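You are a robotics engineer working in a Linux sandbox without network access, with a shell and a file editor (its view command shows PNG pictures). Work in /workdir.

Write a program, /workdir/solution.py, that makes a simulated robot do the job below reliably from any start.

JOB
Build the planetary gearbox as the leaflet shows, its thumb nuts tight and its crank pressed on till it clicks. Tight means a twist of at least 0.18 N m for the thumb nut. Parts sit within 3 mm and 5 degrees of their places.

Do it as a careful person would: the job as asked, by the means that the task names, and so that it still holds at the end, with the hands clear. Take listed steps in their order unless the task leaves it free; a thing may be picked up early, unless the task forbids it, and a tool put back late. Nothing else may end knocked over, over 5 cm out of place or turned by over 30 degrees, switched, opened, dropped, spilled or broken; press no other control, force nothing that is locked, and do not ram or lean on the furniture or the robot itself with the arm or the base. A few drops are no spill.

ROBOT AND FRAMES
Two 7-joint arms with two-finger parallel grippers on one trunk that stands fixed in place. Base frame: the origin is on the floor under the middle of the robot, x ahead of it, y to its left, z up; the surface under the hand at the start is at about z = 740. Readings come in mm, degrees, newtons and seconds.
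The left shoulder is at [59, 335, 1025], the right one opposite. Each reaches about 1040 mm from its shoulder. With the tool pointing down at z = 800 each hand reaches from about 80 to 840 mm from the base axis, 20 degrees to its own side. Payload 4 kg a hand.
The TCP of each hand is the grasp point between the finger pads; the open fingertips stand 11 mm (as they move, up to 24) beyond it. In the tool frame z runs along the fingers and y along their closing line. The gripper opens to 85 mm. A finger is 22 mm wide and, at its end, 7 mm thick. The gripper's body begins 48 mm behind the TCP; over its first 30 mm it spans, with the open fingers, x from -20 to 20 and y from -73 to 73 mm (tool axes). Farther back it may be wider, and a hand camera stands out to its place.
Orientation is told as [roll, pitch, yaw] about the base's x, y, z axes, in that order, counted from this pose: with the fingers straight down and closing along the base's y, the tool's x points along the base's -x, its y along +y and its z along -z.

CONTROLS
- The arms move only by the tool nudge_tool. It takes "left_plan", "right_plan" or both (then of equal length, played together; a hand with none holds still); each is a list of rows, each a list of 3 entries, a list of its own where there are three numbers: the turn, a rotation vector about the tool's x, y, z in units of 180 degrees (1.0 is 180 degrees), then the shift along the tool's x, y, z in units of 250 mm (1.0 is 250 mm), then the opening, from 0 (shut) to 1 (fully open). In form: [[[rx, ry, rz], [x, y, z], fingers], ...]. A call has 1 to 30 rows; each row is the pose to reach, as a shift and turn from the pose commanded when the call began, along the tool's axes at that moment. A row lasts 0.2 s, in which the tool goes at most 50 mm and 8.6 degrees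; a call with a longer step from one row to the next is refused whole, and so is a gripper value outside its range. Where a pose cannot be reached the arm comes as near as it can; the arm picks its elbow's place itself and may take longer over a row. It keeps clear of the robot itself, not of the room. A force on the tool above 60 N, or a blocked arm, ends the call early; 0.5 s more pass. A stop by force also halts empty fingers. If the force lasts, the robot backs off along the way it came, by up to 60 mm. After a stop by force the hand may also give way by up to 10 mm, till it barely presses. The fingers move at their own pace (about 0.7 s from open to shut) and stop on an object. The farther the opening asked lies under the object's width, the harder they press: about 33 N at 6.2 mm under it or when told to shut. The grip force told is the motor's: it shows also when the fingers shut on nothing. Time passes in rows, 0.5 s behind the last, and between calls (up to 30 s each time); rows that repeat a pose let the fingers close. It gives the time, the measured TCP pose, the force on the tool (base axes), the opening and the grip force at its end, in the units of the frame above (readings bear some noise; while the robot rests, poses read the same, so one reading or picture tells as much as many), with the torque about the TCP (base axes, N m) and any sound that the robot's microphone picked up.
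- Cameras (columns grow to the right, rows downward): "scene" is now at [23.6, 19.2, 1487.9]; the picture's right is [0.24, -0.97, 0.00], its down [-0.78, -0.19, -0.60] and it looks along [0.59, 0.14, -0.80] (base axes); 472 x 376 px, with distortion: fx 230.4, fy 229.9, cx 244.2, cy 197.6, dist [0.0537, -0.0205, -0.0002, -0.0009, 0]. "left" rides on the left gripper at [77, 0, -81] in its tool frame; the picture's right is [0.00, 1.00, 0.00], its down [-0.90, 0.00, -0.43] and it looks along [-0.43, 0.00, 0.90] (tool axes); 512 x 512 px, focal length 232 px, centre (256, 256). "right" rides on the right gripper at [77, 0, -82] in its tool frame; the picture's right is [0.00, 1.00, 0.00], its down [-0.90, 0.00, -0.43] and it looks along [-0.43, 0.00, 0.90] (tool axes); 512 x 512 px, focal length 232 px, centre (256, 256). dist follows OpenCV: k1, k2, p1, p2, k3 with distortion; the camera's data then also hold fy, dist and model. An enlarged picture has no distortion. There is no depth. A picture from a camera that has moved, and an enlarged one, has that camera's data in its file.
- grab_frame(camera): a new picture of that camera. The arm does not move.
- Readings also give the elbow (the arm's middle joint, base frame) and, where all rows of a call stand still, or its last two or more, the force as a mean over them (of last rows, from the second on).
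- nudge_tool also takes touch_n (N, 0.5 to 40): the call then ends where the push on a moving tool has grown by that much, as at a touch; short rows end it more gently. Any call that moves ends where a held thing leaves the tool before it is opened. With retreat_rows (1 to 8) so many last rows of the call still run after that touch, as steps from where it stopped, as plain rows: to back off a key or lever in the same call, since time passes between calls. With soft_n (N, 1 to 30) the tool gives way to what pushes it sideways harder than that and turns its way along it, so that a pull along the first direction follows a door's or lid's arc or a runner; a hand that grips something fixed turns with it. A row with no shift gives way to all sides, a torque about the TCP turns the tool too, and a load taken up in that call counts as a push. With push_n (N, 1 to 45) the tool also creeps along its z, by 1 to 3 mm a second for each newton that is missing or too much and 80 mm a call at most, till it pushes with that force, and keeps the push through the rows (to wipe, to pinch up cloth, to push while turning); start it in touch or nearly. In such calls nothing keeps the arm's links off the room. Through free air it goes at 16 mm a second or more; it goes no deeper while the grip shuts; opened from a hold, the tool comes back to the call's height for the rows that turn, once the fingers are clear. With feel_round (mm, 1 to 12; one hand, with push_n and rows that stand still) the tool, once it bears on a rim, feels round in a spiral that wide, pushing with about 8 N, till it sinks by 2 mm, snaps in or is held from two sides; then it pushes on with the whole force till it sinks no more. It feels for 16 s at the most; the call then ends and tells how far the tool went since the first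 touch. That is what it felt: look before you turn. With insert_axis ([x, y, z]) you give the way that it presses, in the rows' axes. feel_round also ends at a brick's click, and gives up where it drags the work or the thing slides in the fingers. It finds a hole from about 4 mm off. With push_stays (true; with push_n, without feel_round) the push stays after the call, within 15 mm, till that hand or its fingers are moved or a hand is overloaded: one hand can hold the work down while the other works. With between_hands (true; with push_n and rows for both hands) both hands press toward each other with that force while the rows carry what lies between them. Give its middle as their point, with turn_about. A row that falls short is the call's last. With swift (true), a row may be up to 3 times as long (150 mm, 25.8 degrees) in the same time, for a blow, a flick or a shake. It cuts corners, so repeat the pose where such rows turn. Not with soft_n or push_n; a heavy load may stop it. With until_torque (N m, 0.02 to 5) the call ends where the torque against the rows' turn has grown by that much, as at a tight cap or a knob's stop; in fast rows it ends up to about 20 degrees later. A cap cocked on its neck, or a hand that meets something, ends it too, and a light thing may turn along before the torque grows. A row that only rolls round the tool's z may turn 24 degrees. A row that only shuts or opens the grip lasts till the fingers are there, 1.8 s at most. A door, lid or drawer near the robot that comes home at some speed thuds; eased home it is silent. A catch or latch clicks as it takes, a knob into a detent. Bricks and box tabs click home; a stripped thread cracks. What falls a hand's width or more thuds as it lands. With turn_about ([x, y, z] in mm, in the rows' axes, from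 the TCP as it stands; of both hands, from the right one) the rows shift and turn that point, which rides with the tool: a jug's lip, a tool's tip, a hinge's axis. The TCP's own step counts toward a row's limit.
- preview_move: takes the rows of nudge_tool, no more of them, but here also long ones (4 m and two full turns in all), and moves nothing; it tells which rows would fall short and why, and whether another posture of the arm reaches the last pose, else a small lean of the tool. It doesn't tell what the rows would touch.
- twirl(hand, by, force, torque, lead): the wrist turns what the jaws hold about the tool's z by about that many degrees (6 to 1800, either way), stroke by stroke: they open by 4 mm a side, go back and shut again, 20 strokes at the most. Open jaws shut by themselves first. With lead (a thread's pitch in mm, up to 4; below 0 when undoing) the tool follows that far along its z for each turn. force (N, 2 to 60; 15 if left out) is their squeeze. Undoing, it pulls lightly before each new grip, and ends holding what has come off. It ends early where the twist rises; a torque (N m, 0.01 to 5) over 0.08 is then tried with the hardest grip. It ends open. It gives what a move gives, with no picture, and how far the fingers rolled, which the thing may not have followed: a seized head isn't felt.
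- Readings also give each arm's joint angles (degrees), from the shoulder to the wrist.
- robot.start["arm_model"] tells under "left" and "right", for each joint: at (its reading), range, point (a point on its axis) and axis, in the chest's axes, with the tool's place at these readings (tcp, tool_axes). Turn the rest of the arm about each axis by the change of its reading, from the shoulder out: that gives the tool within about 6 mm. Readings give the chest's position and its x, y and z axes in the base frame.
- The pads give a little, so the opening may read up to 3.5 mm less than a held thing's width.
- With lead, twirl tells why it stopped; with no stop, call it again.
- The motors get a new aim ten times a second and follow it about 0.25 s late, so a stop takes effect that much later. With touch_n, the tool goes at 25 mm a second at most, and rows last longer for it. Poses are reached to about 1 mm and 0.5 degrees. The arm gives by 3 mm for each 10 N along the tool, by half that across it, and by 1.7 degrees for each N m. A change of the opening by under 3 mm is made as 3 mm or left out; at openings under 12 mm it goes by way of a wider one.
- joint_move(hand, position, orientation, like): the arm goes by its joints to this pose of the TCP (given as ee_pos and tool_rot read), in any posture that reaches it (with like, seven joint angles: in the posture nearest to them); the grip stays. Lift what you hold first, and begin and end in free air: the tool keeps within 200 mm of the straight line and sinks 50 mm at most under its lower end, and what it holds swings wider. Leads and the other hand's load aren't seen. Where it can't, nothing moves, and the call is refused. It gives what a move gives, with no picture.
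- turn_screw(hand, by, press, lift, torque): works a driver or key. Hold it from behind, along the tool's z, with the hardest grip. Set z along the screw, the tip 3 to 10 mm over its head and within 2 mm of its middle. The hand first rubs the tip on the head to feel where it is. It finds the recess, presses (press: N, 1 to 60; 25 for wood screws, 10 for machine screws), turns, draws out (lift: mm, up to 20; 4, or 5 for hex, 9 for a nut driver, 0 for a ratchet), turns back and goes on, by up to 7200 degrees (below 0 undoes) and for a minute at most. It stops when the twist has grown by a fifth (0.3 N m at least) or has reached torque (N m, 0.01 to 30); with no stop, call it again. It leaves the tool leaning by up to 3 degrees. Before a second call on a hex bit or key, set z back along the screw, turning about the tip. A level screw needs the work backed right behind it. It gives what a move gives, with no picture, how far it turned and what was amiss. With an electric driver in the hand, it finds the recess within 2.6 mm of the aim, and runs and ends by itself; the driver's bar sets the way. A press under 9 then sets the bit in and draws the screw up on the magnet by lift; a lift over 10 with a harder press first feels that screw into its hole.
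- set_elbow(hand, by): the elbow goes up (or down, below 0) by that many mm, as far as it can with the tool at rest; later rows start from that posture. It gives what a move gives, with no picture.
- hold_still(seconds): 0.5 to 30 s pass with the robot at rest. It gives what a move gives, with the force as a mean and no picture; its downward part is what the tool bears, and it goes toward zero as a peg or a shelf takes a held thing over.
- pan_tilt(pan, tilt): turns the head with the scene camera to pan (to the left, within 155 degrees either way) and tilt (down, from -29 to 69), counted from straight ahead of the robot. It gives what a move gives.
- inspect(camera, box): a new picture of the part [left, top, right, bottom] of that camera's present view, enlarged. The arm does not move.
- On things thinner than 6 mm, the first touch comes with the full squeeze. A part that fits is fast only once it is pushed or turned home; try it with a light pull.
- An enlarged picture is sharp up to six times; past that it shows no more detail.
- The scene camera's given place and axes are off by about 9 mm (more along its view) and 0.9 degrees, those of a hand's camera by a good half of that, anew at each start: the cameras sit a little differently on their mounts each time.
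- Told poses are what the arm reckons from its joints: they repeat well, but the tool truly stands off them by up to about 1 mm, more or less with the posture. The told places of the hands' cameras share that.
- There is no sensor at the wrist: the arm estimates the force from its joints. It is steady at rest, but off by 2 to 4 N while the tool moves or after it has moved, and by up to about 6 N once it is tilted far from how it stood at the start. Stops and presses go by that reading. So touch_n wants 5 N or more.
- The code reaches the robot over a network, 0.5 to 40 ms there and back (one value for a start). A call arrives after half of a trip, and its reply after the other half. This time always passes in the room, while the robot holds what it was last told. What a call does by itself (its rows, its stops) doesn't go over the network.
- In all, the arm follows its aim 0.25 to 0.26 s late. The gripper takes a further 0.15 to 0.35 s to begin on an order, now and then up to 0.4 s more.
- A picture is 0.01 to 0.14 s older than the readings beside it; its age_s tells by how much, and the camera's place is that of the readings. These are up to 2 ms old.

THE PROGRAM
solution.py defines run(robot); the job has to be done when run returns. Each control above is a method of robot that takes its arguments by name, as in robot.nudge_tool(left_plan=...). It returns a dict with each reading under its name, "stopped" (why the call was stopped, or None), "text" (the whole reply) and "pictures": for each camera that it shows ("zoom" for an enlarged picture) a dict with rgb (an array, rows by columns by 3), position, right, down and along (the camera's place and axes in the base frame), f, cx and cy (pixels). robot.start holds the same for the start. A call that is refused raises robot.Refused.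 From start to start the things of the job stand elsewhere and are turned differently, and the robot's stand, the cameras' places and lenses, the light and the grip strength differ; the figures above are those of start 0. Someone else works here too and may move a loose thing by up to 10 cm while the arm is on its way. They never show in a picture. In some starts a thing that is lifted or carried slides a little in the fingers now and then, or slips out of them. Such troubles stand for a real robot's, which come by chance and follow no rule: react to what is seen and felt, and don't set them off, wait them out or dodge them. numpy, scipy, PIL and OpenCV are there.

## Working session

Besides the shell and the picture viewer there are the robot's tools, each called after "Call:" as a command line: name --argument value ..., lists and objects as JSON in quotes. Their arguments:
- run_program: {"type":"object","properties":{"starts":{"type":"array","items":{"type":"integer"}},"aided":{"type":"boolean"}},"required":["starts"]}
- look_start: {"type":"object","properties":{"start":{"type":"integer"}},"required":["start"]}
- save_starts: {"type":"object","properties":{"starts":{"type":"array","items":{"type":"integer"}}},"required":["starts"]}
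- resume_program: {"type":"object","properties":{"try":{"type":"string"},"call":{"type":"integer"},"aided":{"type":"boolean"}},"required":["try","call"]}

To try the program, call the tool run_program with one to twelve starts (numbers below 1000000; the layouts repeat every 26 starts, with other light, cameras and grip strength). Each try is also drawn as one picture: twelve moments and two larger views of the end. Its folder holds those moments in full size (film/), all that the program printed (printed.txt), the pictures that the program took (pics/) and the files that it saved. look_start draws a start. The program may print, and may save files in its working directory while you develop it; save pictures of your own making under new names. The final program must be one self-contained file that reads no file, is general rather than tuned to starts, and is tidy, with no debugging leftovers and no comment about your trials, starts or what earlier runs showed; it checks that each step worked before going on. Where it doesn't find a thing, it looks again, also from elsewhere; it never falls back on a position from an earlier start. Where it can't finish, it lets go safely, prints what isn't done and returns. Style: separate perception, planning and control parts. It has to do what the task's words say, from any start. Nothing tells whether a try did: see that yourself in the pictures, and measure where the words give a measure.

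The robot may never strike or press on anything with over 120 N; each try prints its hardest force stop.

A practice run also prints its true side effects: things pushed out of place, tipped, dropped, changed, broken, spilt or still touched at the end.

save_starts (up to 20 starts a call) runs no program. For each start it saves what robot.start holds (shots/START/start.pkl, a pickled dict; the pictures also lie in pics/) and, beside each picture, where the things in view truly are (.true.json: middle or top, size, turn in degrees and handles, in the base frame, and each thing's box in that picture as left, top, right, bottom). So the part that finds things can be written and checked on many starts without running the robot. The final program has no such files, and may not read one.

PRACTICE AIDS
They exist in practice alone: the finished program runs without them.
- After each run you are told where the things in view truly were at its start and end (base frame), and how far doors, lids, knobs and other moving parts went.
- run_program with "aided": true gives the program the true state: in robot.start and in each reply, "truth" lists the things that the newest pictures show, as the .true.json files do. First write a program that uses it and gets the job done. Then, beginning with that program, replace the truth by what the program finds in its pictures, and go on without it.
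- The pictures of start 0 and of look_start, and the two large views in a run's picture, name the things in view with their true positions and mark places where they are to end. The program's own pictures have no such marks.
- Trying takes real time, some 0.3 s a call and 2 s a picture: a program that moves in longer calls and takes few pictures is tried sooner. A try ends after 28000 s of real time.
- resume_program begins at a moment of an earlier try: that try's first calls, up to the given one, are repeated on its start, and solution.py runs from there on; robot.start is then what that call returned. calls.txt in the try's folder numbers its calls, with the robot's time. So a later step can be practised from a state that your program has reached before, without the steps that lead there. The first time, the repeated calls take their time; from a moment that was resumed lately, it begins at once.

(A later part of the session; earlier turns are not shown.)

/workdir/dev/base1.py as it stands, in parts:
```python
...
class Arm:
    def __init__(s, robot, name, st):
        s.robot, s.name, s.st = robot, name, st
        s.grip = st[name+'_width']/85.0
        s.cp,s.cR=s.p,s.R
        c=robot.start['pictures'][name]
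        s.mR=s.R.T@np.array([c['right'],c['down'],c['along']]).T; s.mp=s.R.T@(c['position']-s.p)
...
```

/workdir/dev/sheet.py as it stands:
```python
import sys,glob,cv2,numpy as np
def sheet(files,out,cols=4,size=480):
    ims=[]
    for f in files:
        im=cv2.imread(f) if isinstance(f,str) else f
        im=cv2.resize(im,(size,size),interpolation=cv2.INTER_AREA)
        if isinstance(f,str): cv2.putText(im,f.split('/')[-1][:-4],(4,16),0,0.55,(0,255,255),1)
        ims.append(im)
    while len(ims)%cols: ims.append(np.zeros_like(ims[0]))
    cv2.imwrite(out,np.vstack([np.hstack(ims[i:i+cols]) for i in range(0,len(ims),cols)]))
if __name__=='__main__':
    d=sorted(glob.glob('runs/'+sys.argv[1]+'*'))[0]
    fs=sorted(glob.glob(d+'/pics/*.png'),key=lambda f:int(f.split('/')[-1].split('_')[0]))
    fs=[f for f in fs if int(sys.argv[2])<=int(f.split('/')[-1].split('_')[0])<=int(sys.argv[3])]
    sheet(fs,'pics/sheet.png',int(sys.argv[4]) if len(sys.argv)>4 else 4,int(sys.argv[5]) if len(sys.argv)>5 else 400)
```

View /workdir/pics/sheet.png

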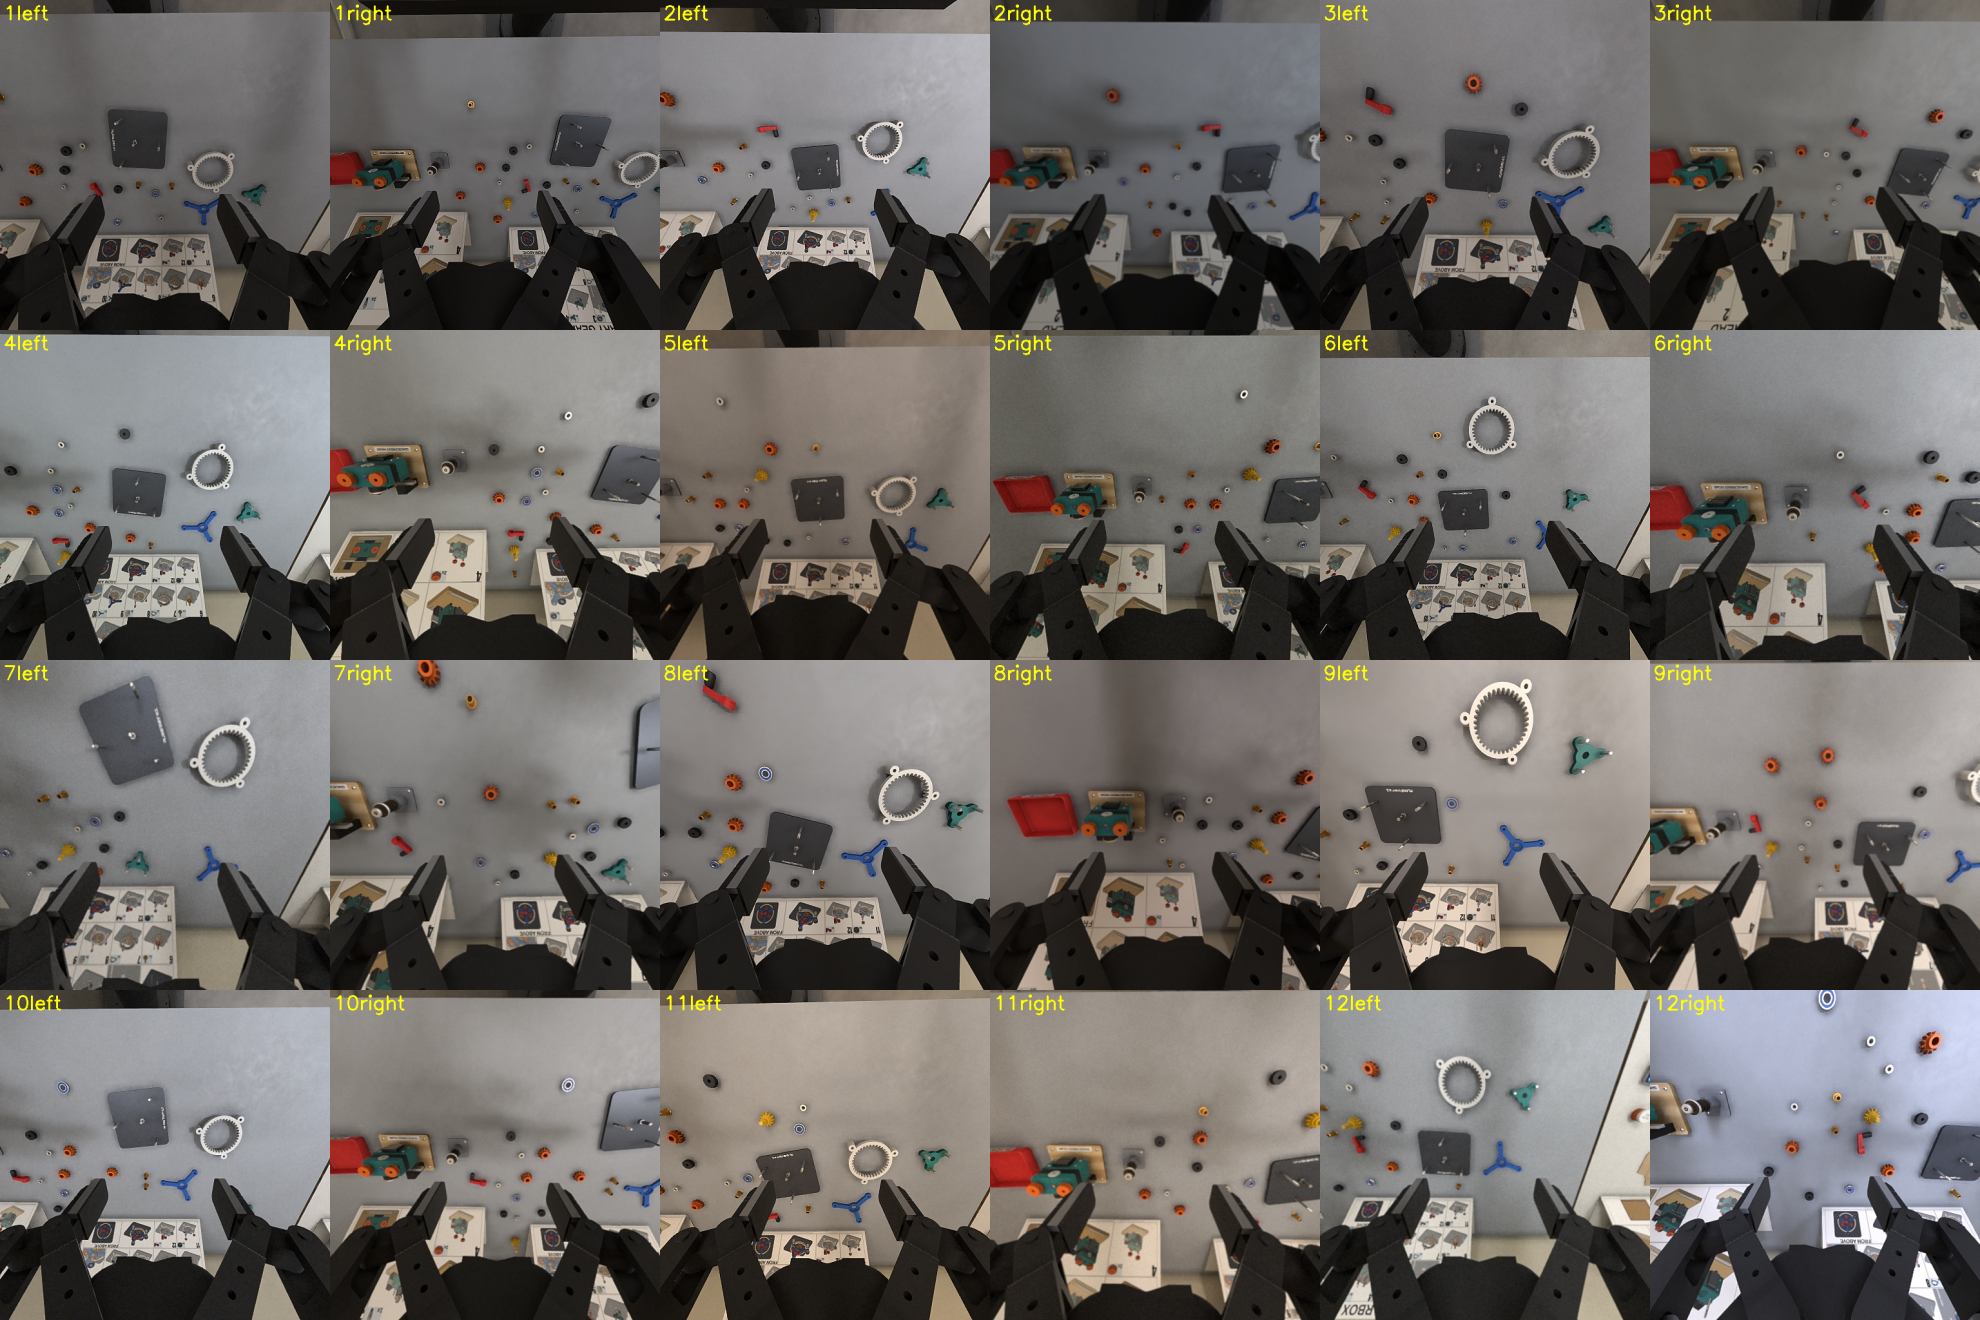

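```bash
cd /workdir; sed -i "s|s.grip = st\[name+'_width'\]/85.0|s.grip = min(1.0,st[name+'_width']/85.0)|" dev/base1.py solution.py
```

```text
(no output)
```

Call:
run_program --starts '[11]' --aided true

```text
start 11: the program ran to its end; ended at 94 s after 68 calls; force stops 0; side effects: none; picture: runs/008_start11/film.png
truly, at the start (base frame, mm): gearbox base middle [646.0, 133.0, 772.0], turned -80.0 degrees; large bearing middle [511.0, 173.0, 744.0], turned 68.0 degrees; large bearing middle [655.0, 10.0, 744.0], turned -173.0 degrees; planet carrier middle [602.0, 520.0, 758.0], turned 92.0 degrees; brass bush middle [711.0, -29.0, 751.0], turned 179.0 degrees; planet gear middle [527.0, -141.0, 750.0], turned -132.0 degrees; brass bush middle [467.0, -142.0, 751.0], turned -145.0 degrees; planet gear middle [752.0, -173.0, 750.0], turned 126.0 degrees; brass bush middle [773.0, 178.0, 751.0], turned -148.0 degrees; planet gear middle [694.0, -275.0, 750.0], turned -44.0 degrees; sun gear middle [486.0, 99.0, 764.0], turned 178.0 degrees; ring gear middle [601.0, 350.0, 754.0], turned -98.0 degrees; spacer middle [669.0, -52.0, 746.0], turned -21.0 degrees; spacer middle [460.0, 187.0, 746.0], turned 52.0 degrees; spacer middle [689.0, -213.0, 746.0], turned 63.0 degrees; top bridge middle [786.0, 330.0, 744.0], turned -70.0 degrees
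truly, at the end (base frame, mm): gearbox base middle [646.0, 133.0, 772.0], turned -80.0 degrees; large bearing middle [511.0, 173.0, 744.0], turned 68.0 degrees; large bearing middle [655.0, 10.0, 744.0], turned -173.0 degrees; planet carrier middle [602.0, 520.0, 758.0], turned 92.0 degrees; brass bush middle [711.0, -29.0, 751.0], turned 179.0 degrees; planet gear middle [527.0, -141.0, 750.0], turned -132.0 degrees; brass bush middle [467.0, -142.0, 751.0], turned -145.0 degrees; planet gear middle [752.0, -173.0, 750.0], turned 126.0 degrees; brass bush middle [773.0, 178.0, 751.0], turned -148.0 degrees; planet gear middle [694.0, -275.0, 750.0], turned -44.0 degrees; sun gear middle [486.0, 99.0, 764.0], turned 178.0 degrees; ring gear middle [601.0, 350.0, 754.0], turned -98.0 degrees; spacer middle [669.0, -52.0, 746.0], turned -21.0 degrees; spacer middle [460.0, 187.0, 746.0], turned 52.0 degrees; spacer middle [689.0, -213.0, 746.0], turned 63.0 degrees; top bridge middle [786.0, 330.0, 744.0], turned -70.0 degrees
29.5, -14.3, 110.6, 11.1, 41.1, -33.4]
cal [-0.06 -0.36  0.24] [-0.1, -0.1, 90.0] [-14.8, 40.2, -38.8, 99.7, 31.3, 51.4, 52.5]
sun [-0.06  0.34  0.44] [-0.2, -0.3, 90.3] [-5.7, 37.0, -39.6, 99.2, 28.7, 54.2, 44.3]
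sun [ 0.21 -0.34 -0.06] [-0.1, -24.9, -0.1] [8.8, 31.0, -46.0, 121.6, 72.4, 41.8, 73.6]
sun [-0.7  -0.19 -0.56] [0.0, -24.9, 120.2] [27.5, 57.6, -23.3, 54.8, 25.9, 95.4, 11.7]
spacer [-0.36 -0.76  0.54] [-0.2, 0.0, 89.8] [-18.7, 34.3, -40.6, 109.5, 30.1, 47.1, 52.2]
spacer [-0.39 -0.94 -0.16] [0.2, -24.8, -0.1] [-0.2, 25.6, -42.1, 135.5, 85.7, 31.2, 65.4]
spacer [ 0.1   0.21 -0.76] [0.3, -25.1, 120.0] [17.9, 50.5, -25.3, 75.6, 28.0, 83.4, 11.3]
bush [-0.32 -0.18 -0.16] [0.4, -0.2, 60.0] [23.6, 56.6, -43.7, 64.4, 37.3, 72.6, 55.5]
bush [ 0.01 -0.14  0.64] [0.2, -24.9, -0.1] [40.3, 50.1, -42.9, 85.6, 65.4, 63.5, 74.0]
  ! None [ 489.6  -180.81  859.16] [ 464.1 -166.7  859.4]
bush [0. 0. 0.] [0.1, -24.7, 76.0] [58.7, 80.7, -27.0, 1.7, 45.6, 114.8, 49.9]
planet [ 0.68 -0.38 -0.86] [0.0, -0.4, 59.9] [24.7, 61.6, -41.1, 50.5, 36.7, 78.1, 64.1]
planet [ 0.31 -0.04 -0.36] [0.3, -25.3, -0.1] [37.8, 52.2, -39.7, 79.2, 64.0, 61.7, 82.5]
  ! None [ 549.6  -179.81  858.16] [ 518.  -160.2  857.1]
planet [0. 0. 0.] [-0.4, -25.0, 64.3] [56.4, 81.1, -25.9, 1.4, 48.7, 109.4, 64.3]
  ! None [602.16 597.56 865.66] [607.6 595.7 869. ]
carrier [0. 0. 0.] [-0.3, -0.2, 89.6] [-39.3, 52.7, -30.4, 63.2, 25.5, 69.8, 101.0]
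carrier [-0.99 -0.04 -0.46] [0.3, -25.0, -0.4] [-61.7, 42.2, -52.6, 109.0, 55.5, 27.3, 157.7]
carrier [-1.3   0.21 -0.86] [-0.3, -25.1, 119.6] [-3.6, 54.0, -0.2, 59.8, 23.1, 78.6, 56.8]
ring [-2.26  1.54 -0.86] [0.0, -0.2, 89.7] [-21.0, 43.8, -19.0, 79.6, 15.4, 59.1, 89.3]
  ! None [556.09 349.84 862.16] [553.1 351.6 860.6]
ring [0. 0. 0.] [0.4, -24.8, -0.5] [-24.4, 29.8, -28.5, 118.6, 55.2, 15.8, 131.3]
ring [ 0.1  -0.79 -0.36] [-0.1, -25.1, 119.6] [13.3, 56.2, 3.4, 55.4, 16.1, 85.3, 45.7]
base [ 0.04 -1.26  0.04] [0.0, -0.4, 89.5] [5.8, 46.5, -12.6, 62.8, 10.0, 71.7, 72.7]
base [-1.39 -0.24 -0.06] [0.2, -24.8, -0.8] [11.8, 36.0, -20.7, 101.1, 49.1, 30.5, 114.2]
  ! None [668.6   94.19 868.16] [658.1  98.7 867.8]
base [0. 0. 0.] [0.1, -24.9, 103.8] [29.5, 79.0, 1.3, 3.1, 18.3, 114.4, 52.3]
bridge [-0.44 -0.76  1.14] [-0.1, 0.1, -179.9] [0.5, 55.5, 1.4, 51.4, -1.1, 73.1, 0.6]
bridge [-0.26  0.04  0.64] [-0.3, -0.2, 90.1] [-3.6, 61.2, -16.3, 46.8, 15.2, 73.3, 81.1]
bridge [-0.82 -0.64  0.66] [0.3, -15.4, 0.1] [-14.6, 56.9, -33.4, 65.1, 36.8, 51.9, 158.1]
```

```bash
cd /workdir; ls runs/008*; python3 dev/sheet.py 008 1 300 7 280; head -c 1200 runs/008*/printed.txt
```

```text
calls.txt
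film
film.png
geo.pkl
pics
printed.txt
solution.py
[ 77.56   0.16 -82.34] [[ 0.   -0.9  -0.43]
 [ 1.   -0.    0.  ]
 [-0.   -0.43  0.9 ]]
cal [-0.8 -0.4 -0.6] [0.0, 0.0, -0.1] [-14.4, 50.9, -59.3, 95.3, 48.4, 63.2, 120.6]
cal [ 0.3  0.1 -0.3] [0.2, 0.1, 60.1] [-8.4, 44.6, -45.8, 95.1, 37.0, 56.7, 69.6]
cal [ 0.5  0.  -0.1] [0.3, 0.0, 120.1] [-0.4, 39.7, -30.7, 95.5, 24.3, 51.7, 20.1]
cal [0.4 0.  0.2] [0.1, 0.0, 180.0] [10.0, 36.5, -13.8, 96.1, 10.8, 48.7, -28.4]
cal [ 0.2 -0.2  0.6] [0.1, 0.1, -119.8] [20.4, 35.3, 2.0, 96.6, -1.5, 48.0, -78.0]
cal [ 0.  -0.4 -0.2] [-0.1, 0.1, -59.9] [31.4, 36.2, 19.0, 96.8, -14.6, 49.6, -126.4]
cal [ 0.  -0.4 -0.2] [-0.1, 0.1, -59.9] [31.4, 36.2, 19.0, 96.8, -14.6, 49.6, -126.4]
cal [-0.34 -0.54 -0.46] [-0.2, 0.3, -90.0] [33.4, 39.1, 9.6, 90.1, -7.6, 51.8, -111.2]
cal [ 0.06 -0.26  0.64] [-0.2, 0.2, 180.0] [12.5, 29.5, -14.3, 110.6, 11.1, 41.1, -33.4]
cal [-0.06 -0.36  0.24] [-0.1, -0.1, 90.0] [-14.8, 40.2, -38.8, 99.7, 31.3, 51.4, 52.5]
sun [-0.06  0.34  0.44] [-0.2, -0.3, 90.3] [-5.7, 37.0, -39.6, 99.2, 28.7, 54.2, 44.3]
sun [ 0.21 -0.34 -0.06] [-0.1, -24.9, -0.1] [8.8, 31.0, -46.0, 121.6, 72.4, 41.8, 73.6]
sun [-0.7  -0.19 -0.56] [0.0, -24.9, 120.2] [27.5, 57.6, -23.3, 54.8, 25.9, 95.4, 11.7]
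s
```

View /workdir/pics/sheet.png

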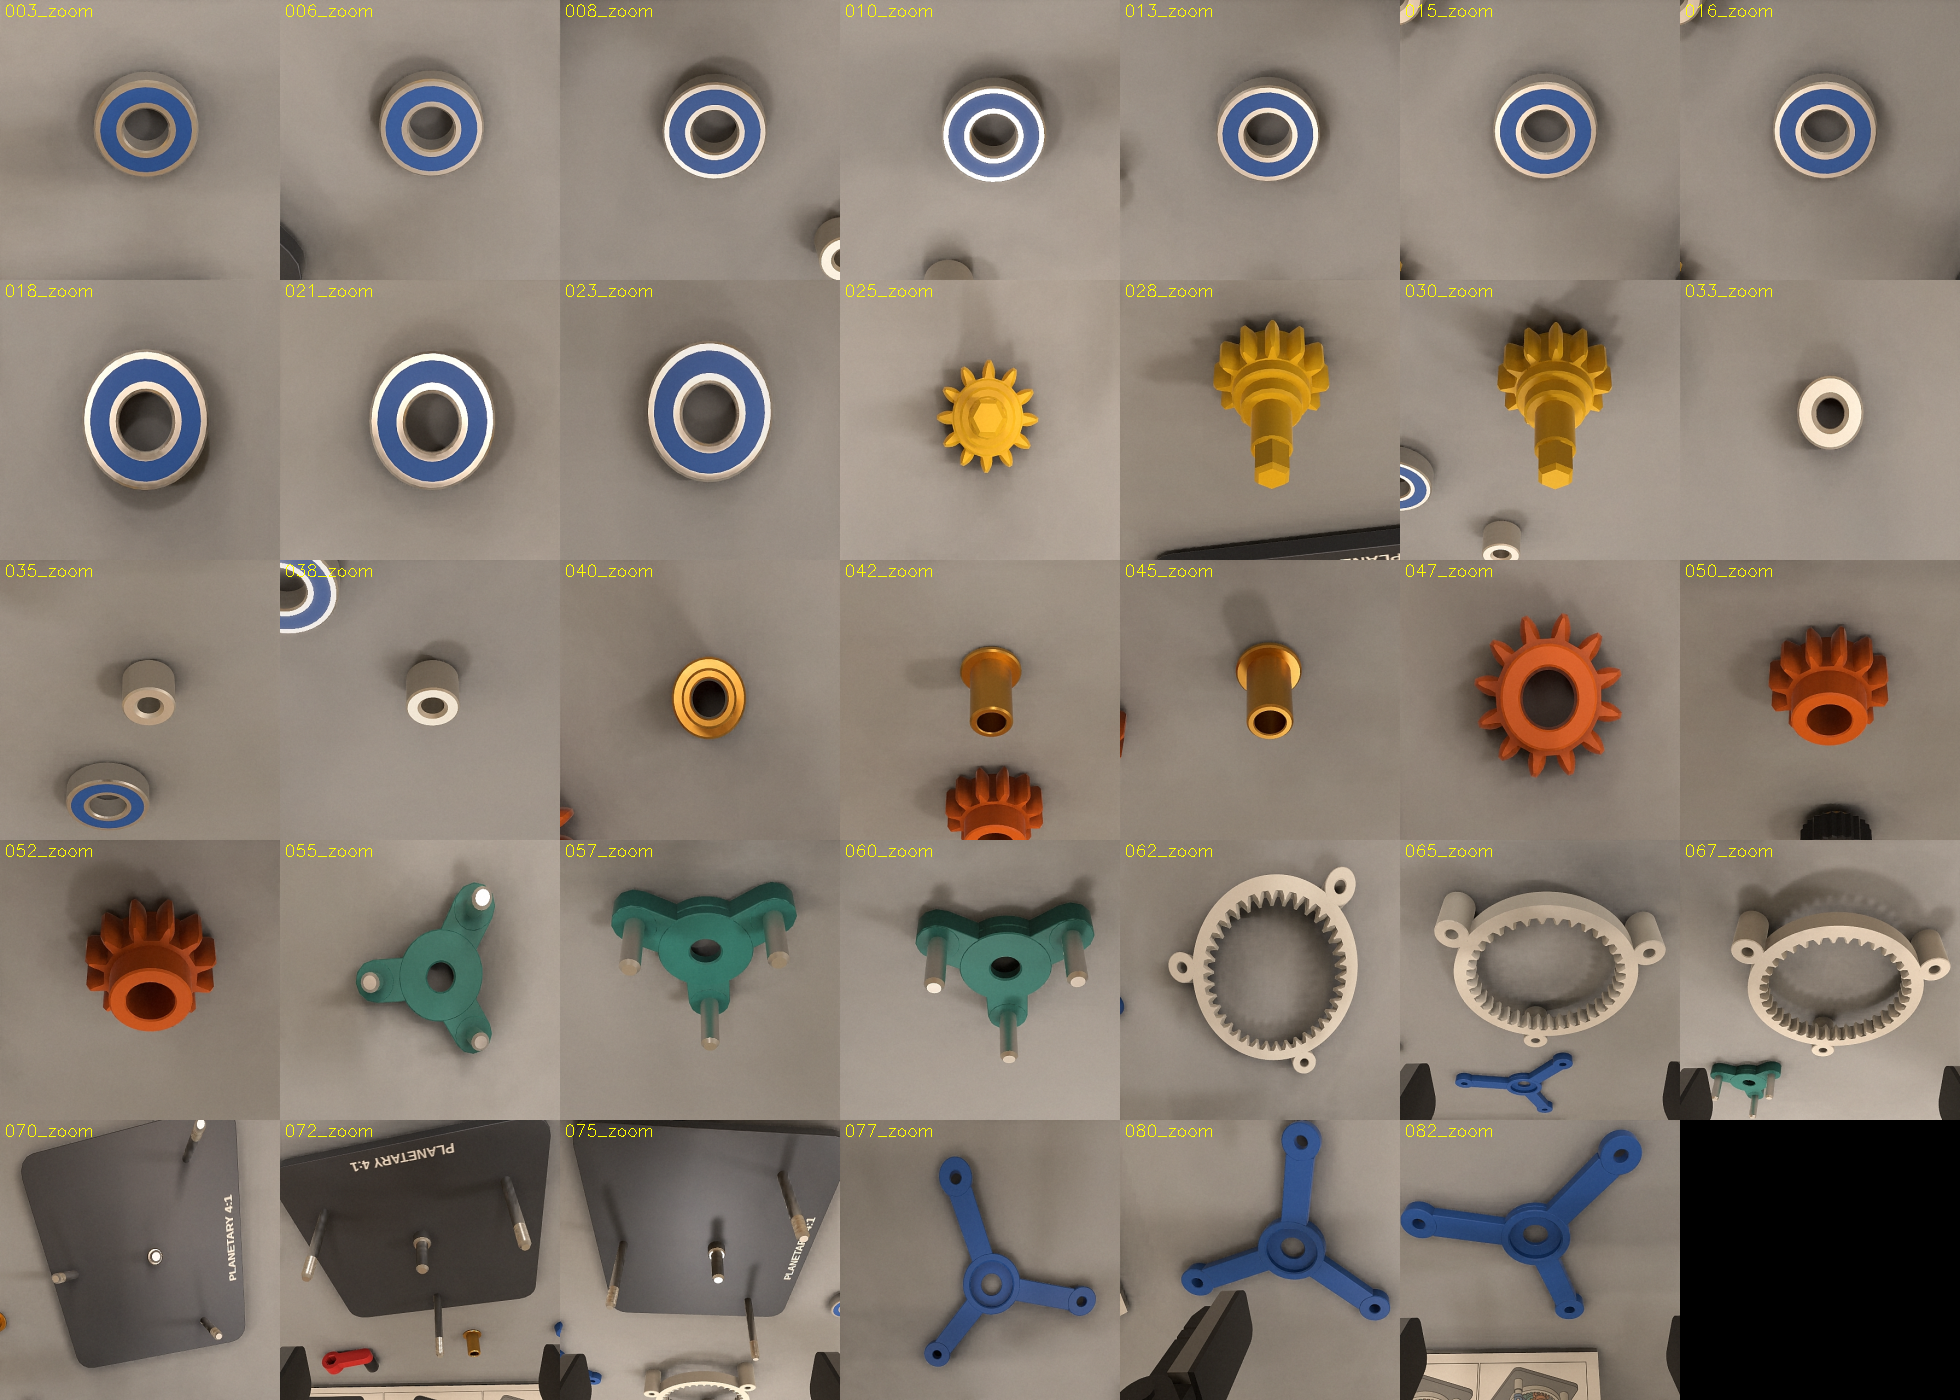

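```bash
cd /workdir; cat > dev/g0.py <<'E'
import pickle,numpy as np,cv2
from scipy.spatial.transform import Rotation as Rot
from scipy.optimize import least_squares
from scipy.ndimage import map_coordinates
np.set_printoptions(precision=3,suppress=True,linewidth=150)
D=pickle.load(open('runs/008_start11/geo.pkl','rb'))
out=D['out']
def told(c): return np.array(c['position']),np.array([c['right'],c['down'],c['along']]).T
if __name__=='__main__':
    for t,c,p,R,j in out[:10]:
        o,A=told(c); print(R.T@(o-p),Rot.from_matrix(R.T@A).as_euler('xyz',degrees=True),c['f'],c['cx'],c['cy'])
    pts=[]
    for t,c,p,R,j in out[:10]:
        im=c['rgb'].astype(np.float32); b=cv2.GaussianBlur((im[...,2]-im[...,0]),(0,0),0.7)
        m=(b>35).astype(np.uint8); cs,h=cv2.findContours(m,cv2.RETR_CCOMP,cv2.CHAIN_APPROX_NONE)
        cs=sorted(cs,key=len)[::-1][:2]; L=[]
        for k,cn in enumerate(cs):
            cn=cn[::3,0].astype(float); n=cn-cn.mean(0); n/=np.linalg.norm(n,axis=1)[:,None]
            s=np.linspace(-3,3,61); q=cn[:,None]+n[:,None]*s[:,None]
            v=map_coordinates(b,[q[...,1],q[...,0]],order=3); g=np.abs(np.gradient(v,axis=1))
            L.append(cn+n*s[g.argmax(1)][:,None]+0.5)
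        pts.append(L)
    def plane(x,i,uv):
        c=out[i][1]; o,A=told(c); o=o+A@x[:3]; A=A@Rot.from_rotvec(x[3:6],degrees=True).as_matrix()
        d=np.c_[(uv-[c['cx'],c['cy']])/c['f'],np.ones(len(uv))]@A.T
        return (o+d*((x[8]-o[2])/d[:,2])[:,None])[:,:2]
    def res(x,idx,fixz):
        r=[np.linalg.norm(plane(x,i,pts[i][k])-x[6:8],axis=1)-x[9+k] for i in idx for k in (0,1)]
        return np.concatenate(r+[x[:3]/5*0.3,x[3:6]/0.5*0.3,[(x[8]-748)*fixz]])
    for idx in (range(10),range(6),[0,3,8],[0,2,4,8],[1,3,5,7,9]):
        x=least_squares(res,np.r_[np.zeros(6),511,173,748,12.5,7.7],args=(idx,30)).x
        print(list(idx),x,res(x,idx,0).std())
        if len(idx)==10: np.save('dev/cal11.npy',x[:6])
        E=[]
        for i in range(10):
            y=least_squares(lambda y:res(np.r_[x[:6],y,x[9:]],[i],0),x[6:9]).x; E.append(y-x[6:9])
        print(np.array(E).T)
E
python3 dev/g0.py
```

```text
[ 77.401   0.465 -82.5  ] [-25.453   0.025  89.981] 1381.7 256.0 309.6
[ 77.06    1.046 -82.262] [-25.513   0.033  90.026] 1381.7 262.0 315.5
[ 76.107   0.741 -82.297] [-25.496  -0.034  90.072] 1381.7 262.0 315.5
[ 76.2    -0.256 -82.401] [-25.507  -0.06   90.072] 1381.7 262.0 315.5
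[ 76.61   -0.55  -82.268] [-25.508  -0.083  90.036] 1381.7 262.0 315.5
[ 77.395  -0.211 -82.365] [-25.416  -0.082  90.05 ] 1381.7 256.0 315.5
[ 77.344  -0.124 -82.365] [-25.423  -0.083  90.084] 1381.7 256.0 315.5
[ 77.03   -0.686 -81.896] [-25.527  -0.07   90.071] 1381.7 256.0 916.8
[ 76.288  -0.187 -82.234] [-25.541  -0.026  89.992] 1381.7 262.0 910.9
[ 76.456   0.456 -82.334] [-25.481   0.047  90.006] 1381.7 256.0 910.9
[0, 1, 2, 3, 4, 5, 6, 7, 8, 9] [ -0.039   2.187  -4.365   0.185  -0.623   0.61  509.421 172.671 748.     12.169   7.982] 0.13002539975891253
[[ 0.141 -0.127 -0.085 -0.005 -0.195 -0.079 -0.097  0.047  0.027  0.175]
 [-0.001  0.001 -0.021  0.012 -0.116  0.095  0.058 -0.069 -0.129 -0.037]
 [ 0.356  0.12   0.059 -0.142 -0.015 -0.312 -0.289 -0.145  0.003  0.213]]
[0, 1, 2, 3, 4, 5] [ -0.853   0.62   24.331   0.198  -0.354   0.528 509.484 172.762 748.     10.441   6.848] 0.11760807669218404
[[  0.081  -0.088  -0.013   0.113  -0.084  -0.072  -0.078  -0.366  -1.966  -0.188]
 [ -0.039   0.028  -0.035   0.03   -0.139   0.032  -0.005  -3.188   1.422   3.145]
 [  0.223   0.045   0.03   -0.086   0.05   -0.321  -0.298 158.026 159.519 158.71 ]]
[0, 3, 8] [ -0.545   2.112  -4.481   0.193  -0.475   0.565 509.592 172.675 748.     12.173   7.998] 0.04073775819950658
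[[-0.116 -0.346 -0.217 -0.088 -0.316 -0.287 -0.305 -0.262 -0.     0.144]
 [-0.    -0.078 -0.107 -0.003 -0.052  0.168  0.131  0.069  0.001 -0.186]
 [ 0.283  0.05  -0.009 -0.214 -0.092 -0.387 -0.364 -0.199 -0.05   0.161]]
[0, 2, 4, 8] [ -1.383   1.98   -3.905   0.183  -0.245   0.716 509.426 172.633 748.     12.145   7.962] 0.07645385399991403
[[ 0.001 -0.204 -0.024  0.133 -0.117 -0.142 -0.16  -0.056 -0.002  0.27 ]
 [ 0.042 -0.076 -0.108  0.038  0.033  0.255  0.218 -0.057  0.     0.03 ]
 [ 0.256  0.029 -0.021 -0.226 -0.117 -0.413 -0.391 -0.256 -0.097  0.114]]
[1, 3, 5, 7, 9] [ -0.343   2.029  -4.641   0.11   -0.55    0.721 509.439 172.693 748.     12.182   7.995] 0.09041066933782026
[[ 0.181 -0.094 -0.11  -0.084 -0.267 -0.09  -0.108  0.091  0.021  0.093]
 [-0.052  0.016  0.021  0.016 -0.177  0.008 -0.029 -0.076 -0.215 -0.074]
 [ 0.466  0.229  0.174 -0.027  0.094 -0.204 -0.181 -0.187 -0.037  0.173]]
```

```bash
cd /workdir; cat > dev/g1.py <<'E'
import sys; sys.path.insert(0,'dev')
from g0 import *
A_=[];b=[]
for t,c,p,R,j in out:
    o,A=told(c); A_.append(np.c_[R,np.eye(3)]); b.append(o-p)
x=np.linalg.lstsq(np.vstack(A_),np.concatenate(b),rcond=None)[0]; print(x)
M=Rot.from_matrix([R.T@told(c)[1] for t,c,p,R,j in out]).mean().as_matrix()
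print(Rot.from_matrix(M).as_euler('xyz',degrees=True))
for (t,c,p,R,j),a,bb in zip(out,A_,b): print(t,p,bb-a@x, Rot.from_matrix(told(c)[1]@M.T@R.T).as_rotvec(degrees=True))
for s in range(13):
    st=pickle.load(open(f'shots/{s}/start.pkl','rb'))
    for h in('left','right'):
        c=st['pictures'][h]; o,A=told(c); am=st['arm_model'][h]; Rt=np.array(am['tool_axes']).T
        print(s,h,o-st[h+'_ee_pos'],np.array(am['tcp'])+st['chest position']-st[h+'_ee_pos'],st['chest position'],Rot.from_matrix(Rt.T@A).as_euler('xyz',degrees=True))
E
python3 dev/g1.py
```

```text
[ 76.784   0.056 -81.779  -0.637   0.273   0.506]
[-25.481  -0.001  90.039]
cal [510.2 172.6 847.4] [0.021 0.137 0.215] [0.025 0.028 0.058]
cal [511.3 173.1 847.7] [-0.357 -0.018 -0.019] [0.045 0.013 0.013]
cal [511.5 173.  847.9] [-0.293 -0.03   0.016] [ 0.03  -0.021 -0.033]
cal [511.4 173.  848.2] [0.053 0.04  0.115] [ 0.059  0.026 -0.033]
cal [511.2 172.8 848.6] [ 0.023 -0.123 -0.019] [0.017 0.085 0.003]
cal [511.  172.6 847.8] [0.101 0.121 0.081] [ 0.015  0.103 -0.011]
cal [511.  172.6 847.8] [0.201 0.121 0.081] [ 0.009  0.1   -0.045]
cal [510.5  94.9 845.2] [-0.105 -0.028 -0.386] [-0.047  0.069 -0.032]
cal [433.5 172.9 846.3] [ 0.138 -0.032 -0.052] [0.025 0.061 0.048]
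cal [511.1 250.2 845.9] [0.235 0.054 0.049] [0.    0.048 0.033]
sun [486.1 176.9 872.1] [-0.226 -0.461 -0.181] [-0.039  0.046 -0.072]
sun [441.3  98.5 872.1] [-0.185  0.047 -0.054] [-0.049  0.041 -0.041]
sun [507.9  60.  871.6] [0.032 0.107 0.345] [ 0.    -0.007 -0.069]
spacer [459.8 263.8 854.2] [ 0.346  0.009 -0.285] [0.114 0.142 0.072]
spacer [414.7 185.9 854. ] [0.242 0.075 0.064] [-0.072  0.019 -0.013]
spacer [482.7 148.4 853.4] [ 0.003 -0.099  0.01 ] [ 0.03  -0.004  0.018]
bush [505.6 -75.1 858.5] [0.025 0.028 0.385] [-0.002 -0.024  0.038]
bush [ 422.1 -142.3  859.8] [ 0.016 -0.125 -0.154] [0.02  0.09  0.032]
bush [ 464.1 -166.7  859.4] [-0.104 -0.007 -0.218] [ 0.018  0.05  -0.019]
planet [566.6 -74.3 856.8] [ 0.079 -0.179 -0.147] [-0.005  0.036  0.001]
planet [ 482.4 -141.2  857.8] [ 0.205 -0.283  0.174] [0.016 0.07  0.025]
planet [ 518.  -160.2  857.1] [-0.233  0.103 -0.271] [ 0.051 -0.017 -0.033]
carrier [607.6 595.7 869. ] [ 0.159  0.091 -0.015] [0.05  0.038 0.004]
carrier [556.1 519.8 865.7] [-0.212  0.072  0.228] [ 0.102  0.101 -0.102]
carrier [623.3 481.4 865.3] [0.077 0.288 0.11 ] [-0.011  0.034 -0.007]
ring [598.9 429.1 860.8] [ 0.096 -0.005 -0.117] [ 0.011  0.035 -0.027]
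ring [553.1 351.6 860.6] [-0.058 -0.166  0.065] [-0.044  0.036  0.029]
ring [623.7 310.4 861.8] [ 0.029 -0.253  0.209] [ 0.022  0.044 -0.003]
base [646.2 209.3 907.7] [-0.132  0.377  0.053] [-0.02  -0.012  0.056]
base [599.7 132.6 868.1] [-0.265 -0.396  0.064] [-0.021  0.016  0.054]
base [658.1  98.7 867.8] [-0.074  0.08  -0.154] [0.051 0.05  0.034]
bridge [708.  329.4 862.8] [-0.005  0.192 -0.319] [ 0.031  0.093 -0.012]
bridge [725.9 307.6 832.3] [-0.014 -0.003 -0.015] [0.002 0.05  0.073]
bridge [751.4 329.2 835.2] [0.18  0.266 0.142] [ 0.016  0.073 -0.005]
0 left [-76.6   0.6  82.3] [ 0.2 -0.1 -0. ] [0.1, 0.1, 1024.8] [-25.455   0.011  90.006]
0 right [-77.4  -0.3  81.8] [ 0.  -0.1  0.1] [0.1, 0.1, 1024.8] [-25.439  -0.008  90.013]
1 left [-77.8   0.1  82.5] [0.  0.1 0.1] [-0.0, 0.1, 1024.8] [-25.57    0.059  90.014]
1 right [-76.7  -0.3  81.7] [-0.1  0.1 -0.1] [-0.0, 0.1, 1024.8] [-25.556   0.035  89.994]
2 left [-76.3   0.6  82.2] [ 0.1 -0.1  0.1] [-0.0, -0.1, 1024.9] [-25.445   0.018  89.989]
2 right [-77.3   0.   81.9] [-0.1 -0.2  0.2] [-0.0, -0.1, 1024.9] [-25.436   0.018  89.997]
3 left [-76.4  -0.3  82.2] [-0.1  0.3  0.2] [-0.0, 0.2, 1025.0] [-25.466   0.035  89.954]
3 right [-77.2   0.5  81.5] [0.  0.2 0.3] [-0.0, 0.2, 1025.0] [-25.452   0.026  89.957]
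4 left [-76.8   0.8  82.4] [ 0.3 -0.2  0. ] [0.1, -0.1, 1024.8] [-25.532   0.006  89.964]
4 right [-77.3  -0.7  81.6] [ 0.  -0.3 -0.1] [0.1, -0.1, 1024.8] [-25.514  -0.013  89.958]
5 left [-76.3   0.1  82. ] [ 0.1  0.2 -0.2] [0.0, 0.2, 1024.7] [-25.45    0.057  89.962]
5 right [-77.4   0.2  81.6] [-0.3  0.1 -0.1] [0.0, 0.2, 1024.7] [-25.44    0.048  89.974]
6 left [-77.4   0.1  82.2] [-0.1  0.2 -0.1] [-0.1, 0.1, 1024.8] [-25.463  -0.007  90.051]
6 right [-76.4  -0.5  81.8] [-0.1  0.1 -0. ] [-0.1, 0.1, 1024.8] [-25.472  -0.011  90.056]
7 left [-77.4  -0.6  82.5] [-0.  -0.2  0.1] [-0.2, -0.1, 1025.0] [-25.553  -0.05   89.915]
7 right [-76.5   0.2  81.8] [-0.3 -0.3  0. ] [-0.2, -0.1, 1025.0] [-25.551  -0.051  89.921]
8 left [-76.3  -0.8  82.4] [-0.1 -0.3 -0.3] [-0.1, 0.0, 1024.7] [-25.514  -0.05   89.957]
8 right [-77.2   0.5  82.1] [-0.4 -0.1  0.1] [-0.1, 0.0, 1024.7] [-25.495  -0.04   89.93 ]
9 left [-77.7  -0.3  82.3] [ 0.1  0.  -0. ] [-0.1, 0.1, 1024.8] [-25.508   0.007  89.992]
9 right [-76.1  -0.1  81.8] [ 0.  -0.2 -0.2] [-0.1, 0.1, 1024.8] [-25.498  -0.     90.005]
10 left [-76.5  -0.5  82.4] [ 0.  -0.3  0.3] [-0.0, -0.1, 1025.1] [-25.494  -0.015  90.035]
10 right [-77.2   0.3  81.6] [ 0.  -0.3  0.3] [-0.0, -0.1, 1025.1] [-25.503  -0.047  90.048]
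11 left [-77.7   0.3  82.2] [ 0.1  0.  -0.1] [-0.0, 0.1, 1024.8] [-25.43    0.02   90.008]
11 right [-77.2  -0.4  81.5] [-0.2  0.2 -0. ] [-0.0, 0.1, 1024.8] [-25.455   0.022  90.006]
12 left [-76.5   0.3  82.2] [-0.  0.  0.] [-0.1, 0.1, 1024.8] [-25.394   0.031  90.034]
12 right [-74.9   0.   75.7] [-0.4 -0.2 -0.1] [-0.1, 0.1, 1024.8] [-25.419   0.042  90.024]
```

```bash
cd /workdir; cat > dev/g2.py <<'E'
import re
s=open('dev/g0.py').read()
for mode in ('read','mix'):
    t=s.replace("c=out[i][1]; o,A=told(c); o=o+A@x[:3]","c=out[i][1]; p,R=out[i][2:4]; M=Rot.from_euler('xyz',[-25.48,0,90],degrees=True).as_matrix(); R=R if mode=='read' else told(c)[1]@M.T; A=R@M; o=p+R@[76.8,0,-81.8]; o=o+A@x[:3]").replace("print(R.T@(o-p)","(R.T@(o-p)").replace("range(6),[0,3,8],[0,2,4,8],","").replace('cal11','cal11'+mode)
    print(mode); exec(t)
E
python3 dev/g2.py
```

```text
read
[0, 1, 2, 3, 4, 5, 6, 7, 8, 9] [  0.546   2.166  -4.715   0.113  -0.766   0.433 510.215 172.331 748.     12.164   7.978] 0.10831723319858848
[[ 0.032  0.097 -0.075 -0.13  -0.076  0.021 -0.061  0.083 -0.123  0.065]
 [-0.186 -0.032 -0.07  -0.237 -0.006  0.046  0.046  0.13   0.018  0.015]
 [ 0.249  0.128  0.043 -0.271  0.006 -0.214 -0.212  0.139 -0.061  0.059]]
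[1, 3, 5, 7, 9] [  0.74    1.978  -4.585   0.059  -0.838   0.44  510.264 172.349 748.     12.152   7.975] 0.09407615556113512
[[-0.037  0.09  -0.062 -0.16  -0.167 -0.088 -0.171  0.026 -0.23   0.024]
 [-0.263 -0.095 -0.073 -0.194  0.023  0.015  0.015  0.054  0.01   0.056]
 [ 0.314  0.19   0.105 -0.206  0.074 -0.148 -0.146  0.093 -0.106  0.011]]Traceback (most recent call last):
  File "/workdir/dev/g2.py", line 4, in <module>
    t=s.replace("c=out[i][1]; o,A=told(c); o=o+A@x[:3]","c=out[i][1]; p,R=out[i][2:4]; M=Rot.from_euler('xyz',[-25.48,0,90],degrees=True).as_matrix(); R=R if mode=='read' else told(c)[1]@M.T; A=R@M; o=p+R@[76.8,0,-81.8]; o=o+A@x[:3]").replace("print(R.T@(o-p)","(R.T@(o-p)").replace("range(6),[0,3,8],[0,2,4,8],","").replace('cal11','cal11'+mode)
      ^^^^^^^^^
AttributeError: 'numpy.ndarray' object has no attribute 'replace'
```

```bash
mkdir -p /workdir/src; cd /workdir; cat > src/a_head.py <<'E'
"""Builds the planetary gearbox of the leaflet.

The file has five parts: geometry, the shapes of the kit, perception, planning and control;
the job at the end ties them together. Lengths are in mm, angles in degrees, forces in N.
"""
import itertools
import math

import cv2
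import numpy as np
from scipy.spatial.transform import Rotation


# ======================================================================================
# Geometry
# ======================================================================================

TABLE_Z = 740.0
UP = np.array([0.0, 0.0, 1.0])
TOOL_DOWN = np.diag([-1.0, 1.0, -1.0])


def turn(axis, angle):
    """Rotation matrix about an axis."""
    axis = np.asarray(axis, float)
    return Rotation.from_rotvec(axis / np.linalg.norm(axis) * angle, degrees=True).as_matrix()


def rotation_vector(matrix):
    return Rotation.from_matrix(matrix).as_rotvec(degrees=True)


def angle_between(a, b):
    """Angle of the turn that takes one rotation matrix to another."""
    return float(np.linalg.norm(rotation_vector(a.T @ b)))


def wrap(angle, period=360.0):
    return (angle + period / 2) % period - period / 2


def heading(angle):
    """Level unit vector at an angle from the x axis."""
    return np.array([math.cos(math.radians(angle)), math.sin(math.radians(angle)), 0.0])


def bearing_of(vector):
    return math.degrees(math.atan2(vector[1], vector[0]))


def level_distance(a, b):
    return math.hypot(a[0] - b[0], a[1] - b[1])


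class Pose:
    """A rigid placement: rotation matrix R and origin p."""

    def __init__(self, p=(0.0, 0.0, 0.0), R=None):
        self.p = np.array(p, float)
        self.R = np.eye(3) if R is None else np.array(R, float)

    @staticmethod
    def upright(p, yaw=0.0):
        return Pose(p, turn(UP, yaw))

    def __matmul__(self, other):
        return Pose(self.apply(other.p), self.R @ other.R)

    def apply(self, points):
        return np.asarray(points, float) @ self.R.T + self.p

    def local(self, points):
        return (np.asarray(points, float) - self.p) @ self.R

    def inverse(self):
        return Pose(-self.R.T @ self.p, self.R.T)

    def shifted(self, shift):
        return Pose(self.p + shift, self.R)

    def raised(self, height):
        return self.shifted(UP * height)

    def turned(self, rotation, about=None):
        about = self.p if about is None else np.asarray(about, float)
        return Pose(about + rotation @ (self.p - about), rotation @ self.R)

    @property
    def yaw(self):
        return math.degrees(math.atan2(self.R[1, 0] - self.R[0, 1], self.R[0, 0] + self.R[1, 1]))

    @property
    def lean(self):
        """Angle of the z axis from the vertical."""
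        return math.degrees(math.acos(np.clip(self.R[2, 2], -1, 1)))

E
cat > dev/g3.py <<'E'
import sys; sys.path.insert(0,'dev')
from g0 import *
import matplotlib
E
python3 dev/g3.py 2>&1 | tail -1
cat > dev/g3.py <<'E'
import sys; sys.path.insert(0,'dev')
from g0 import *
x=np.load('dev/cal11read.npy')
M=Rot.from_euler('xyz',[-25.48,0,90],degrees=True).as_matrix()
def cam(i):
    t,c,p,R,j=out[i]; A=R@M; o=p+R@[76.8,0,-81.8]+A@x[:3]
    return o,A@Rot.from_rotvec(x[3:6],degrees=True).as_matrix(),c
def rect(i,O,U,V,ext,s):
    o,A,c=cam(i)
    a=np.arange(ext[0],ext[1],1/s); b=np.arange(ext[3],ext[2],-1/s)
    P=np.array(O)+a[None,:,None]*np.array(U)+b[:,None,None]*np.array(V)
    d=(P-o)@A; uv=(d[...,:2]/d[...,2:]*c['f']+[c['cx']-.5,c['cy']-.5]).astype(np.float32)
    im=cv2.remap(c['rgb'][:,:,::-1].copy(),uv[...,0],uv[...,1],cv2.INTER_CUBIC)
    st=5 if s>9 else 10
    for k in range(int(np.ceil(ext[0])),int(ext[1])+1):
        X=int((k-ext[0])*s); cv2.line(im,(X,0),(X,12 if k%st==0 else 4),(0,255,0),1)
        if k%st==0: cv2.putText(im,str(k),(X-8,24),0,.4,(0,255,0),1); im[::4,min(X,im.shape[1]-1)]=(0,255,0)
    for k in range(int(np.ceil(ext[2])),int(ext[3])+1):
        Y=int((ext[3]-k)*s); cv2.line(im,(0,Y),(12 if k%st==0 else 4,Y),(0,255,0),1)
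        if k%st==0: cv2.putText(im,str(k),(14,Y+4),0,.4,(0,255,0),1); im[min(Y,im.shape[0]-1),::4]=(0,255,0)
    return im
def side(i,C,ext,s):
    o,A,c=cam(i); d=o-np.r_[C,740]; d[2]=0; d/=np.linalg.norm(d)
    return rect(i,np.r_[C,740],np.cross([0,0,1],d),[0,0,1],ext,s)
def top(i,C,z,r,s,yaw=0):
    a=np.radians(yaw)
    return rect(i,np.r_[C,740+z],[np.cos(a),np.sin(a),0],[-np.sin(a),np.cos(a),0],(-r,r,-r,r),s)
if __name__=='__main__':
    print([(i,o[0]) for i,o in enumerate(out)])
    S=[485.3,98.4]; 
    row1=[top(10,S,11,20,16,178),side(11,S,(-20,20,-14,56),9.143),top(19,[526.4,-141.5],10,20,16,-132),side(20,[526.4,-141.5],(-20,20,-15,35),12.8)]
    row2=[top(13,[459.3,186.4],12,10,32),side(15,[459.3,186.4],(-10,10,-8,22),21.34),top(16,[466.4,-142.5],22,10,32),side(18,[466.4,-142.5],(-12,12,-10,30),16)]
    H=lambda r:np.hstack([np.pad(i[:640],((0,640-min(640,i.shape[0])),(0,0),(0,0))) for i in r])
    a,b=H(row1),H(row2); w=max(a.shape[1],b.shape[1])
    cv2.imwrite('pics/sheet.png',np.vstack([np.pad(k,((0,0),(0,w-k.shape[1]),(0,0))) for k in (a,b)]))
E
python3 dev/g3.py
```

```text
ModuleNotFoundError: No module named 'matplotlib'
[(0, 'cal'), (1, 'cal'), (2, 'cal'), (3, 'cal'), (4, 'cal'), (5, 'cal'), (6, 'cal'), (7, 'cal'), (8, 'cal'), (9, 'cal'), (10, 'sun'), (11, 'sun'), (12, 'sun'), (13, 'spacer'), (14, 'spacer'), (15, 'spacer'), (16, 'bush'), (17, 'bush'), (18, 'bush'), (19, 'planet'), (20, 'planet'), (21, 'planet'), (22, 'carrier'), (23, 'carrier'), (24, 'carrier'), (25, 'ring'), (26, 'ring'), (27, 'ring'), (28, 'base'), (29, 'base'), (30, 'base'), (31, 'bridge'), (32, 'bridge'), (33, 'bridge')]
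```

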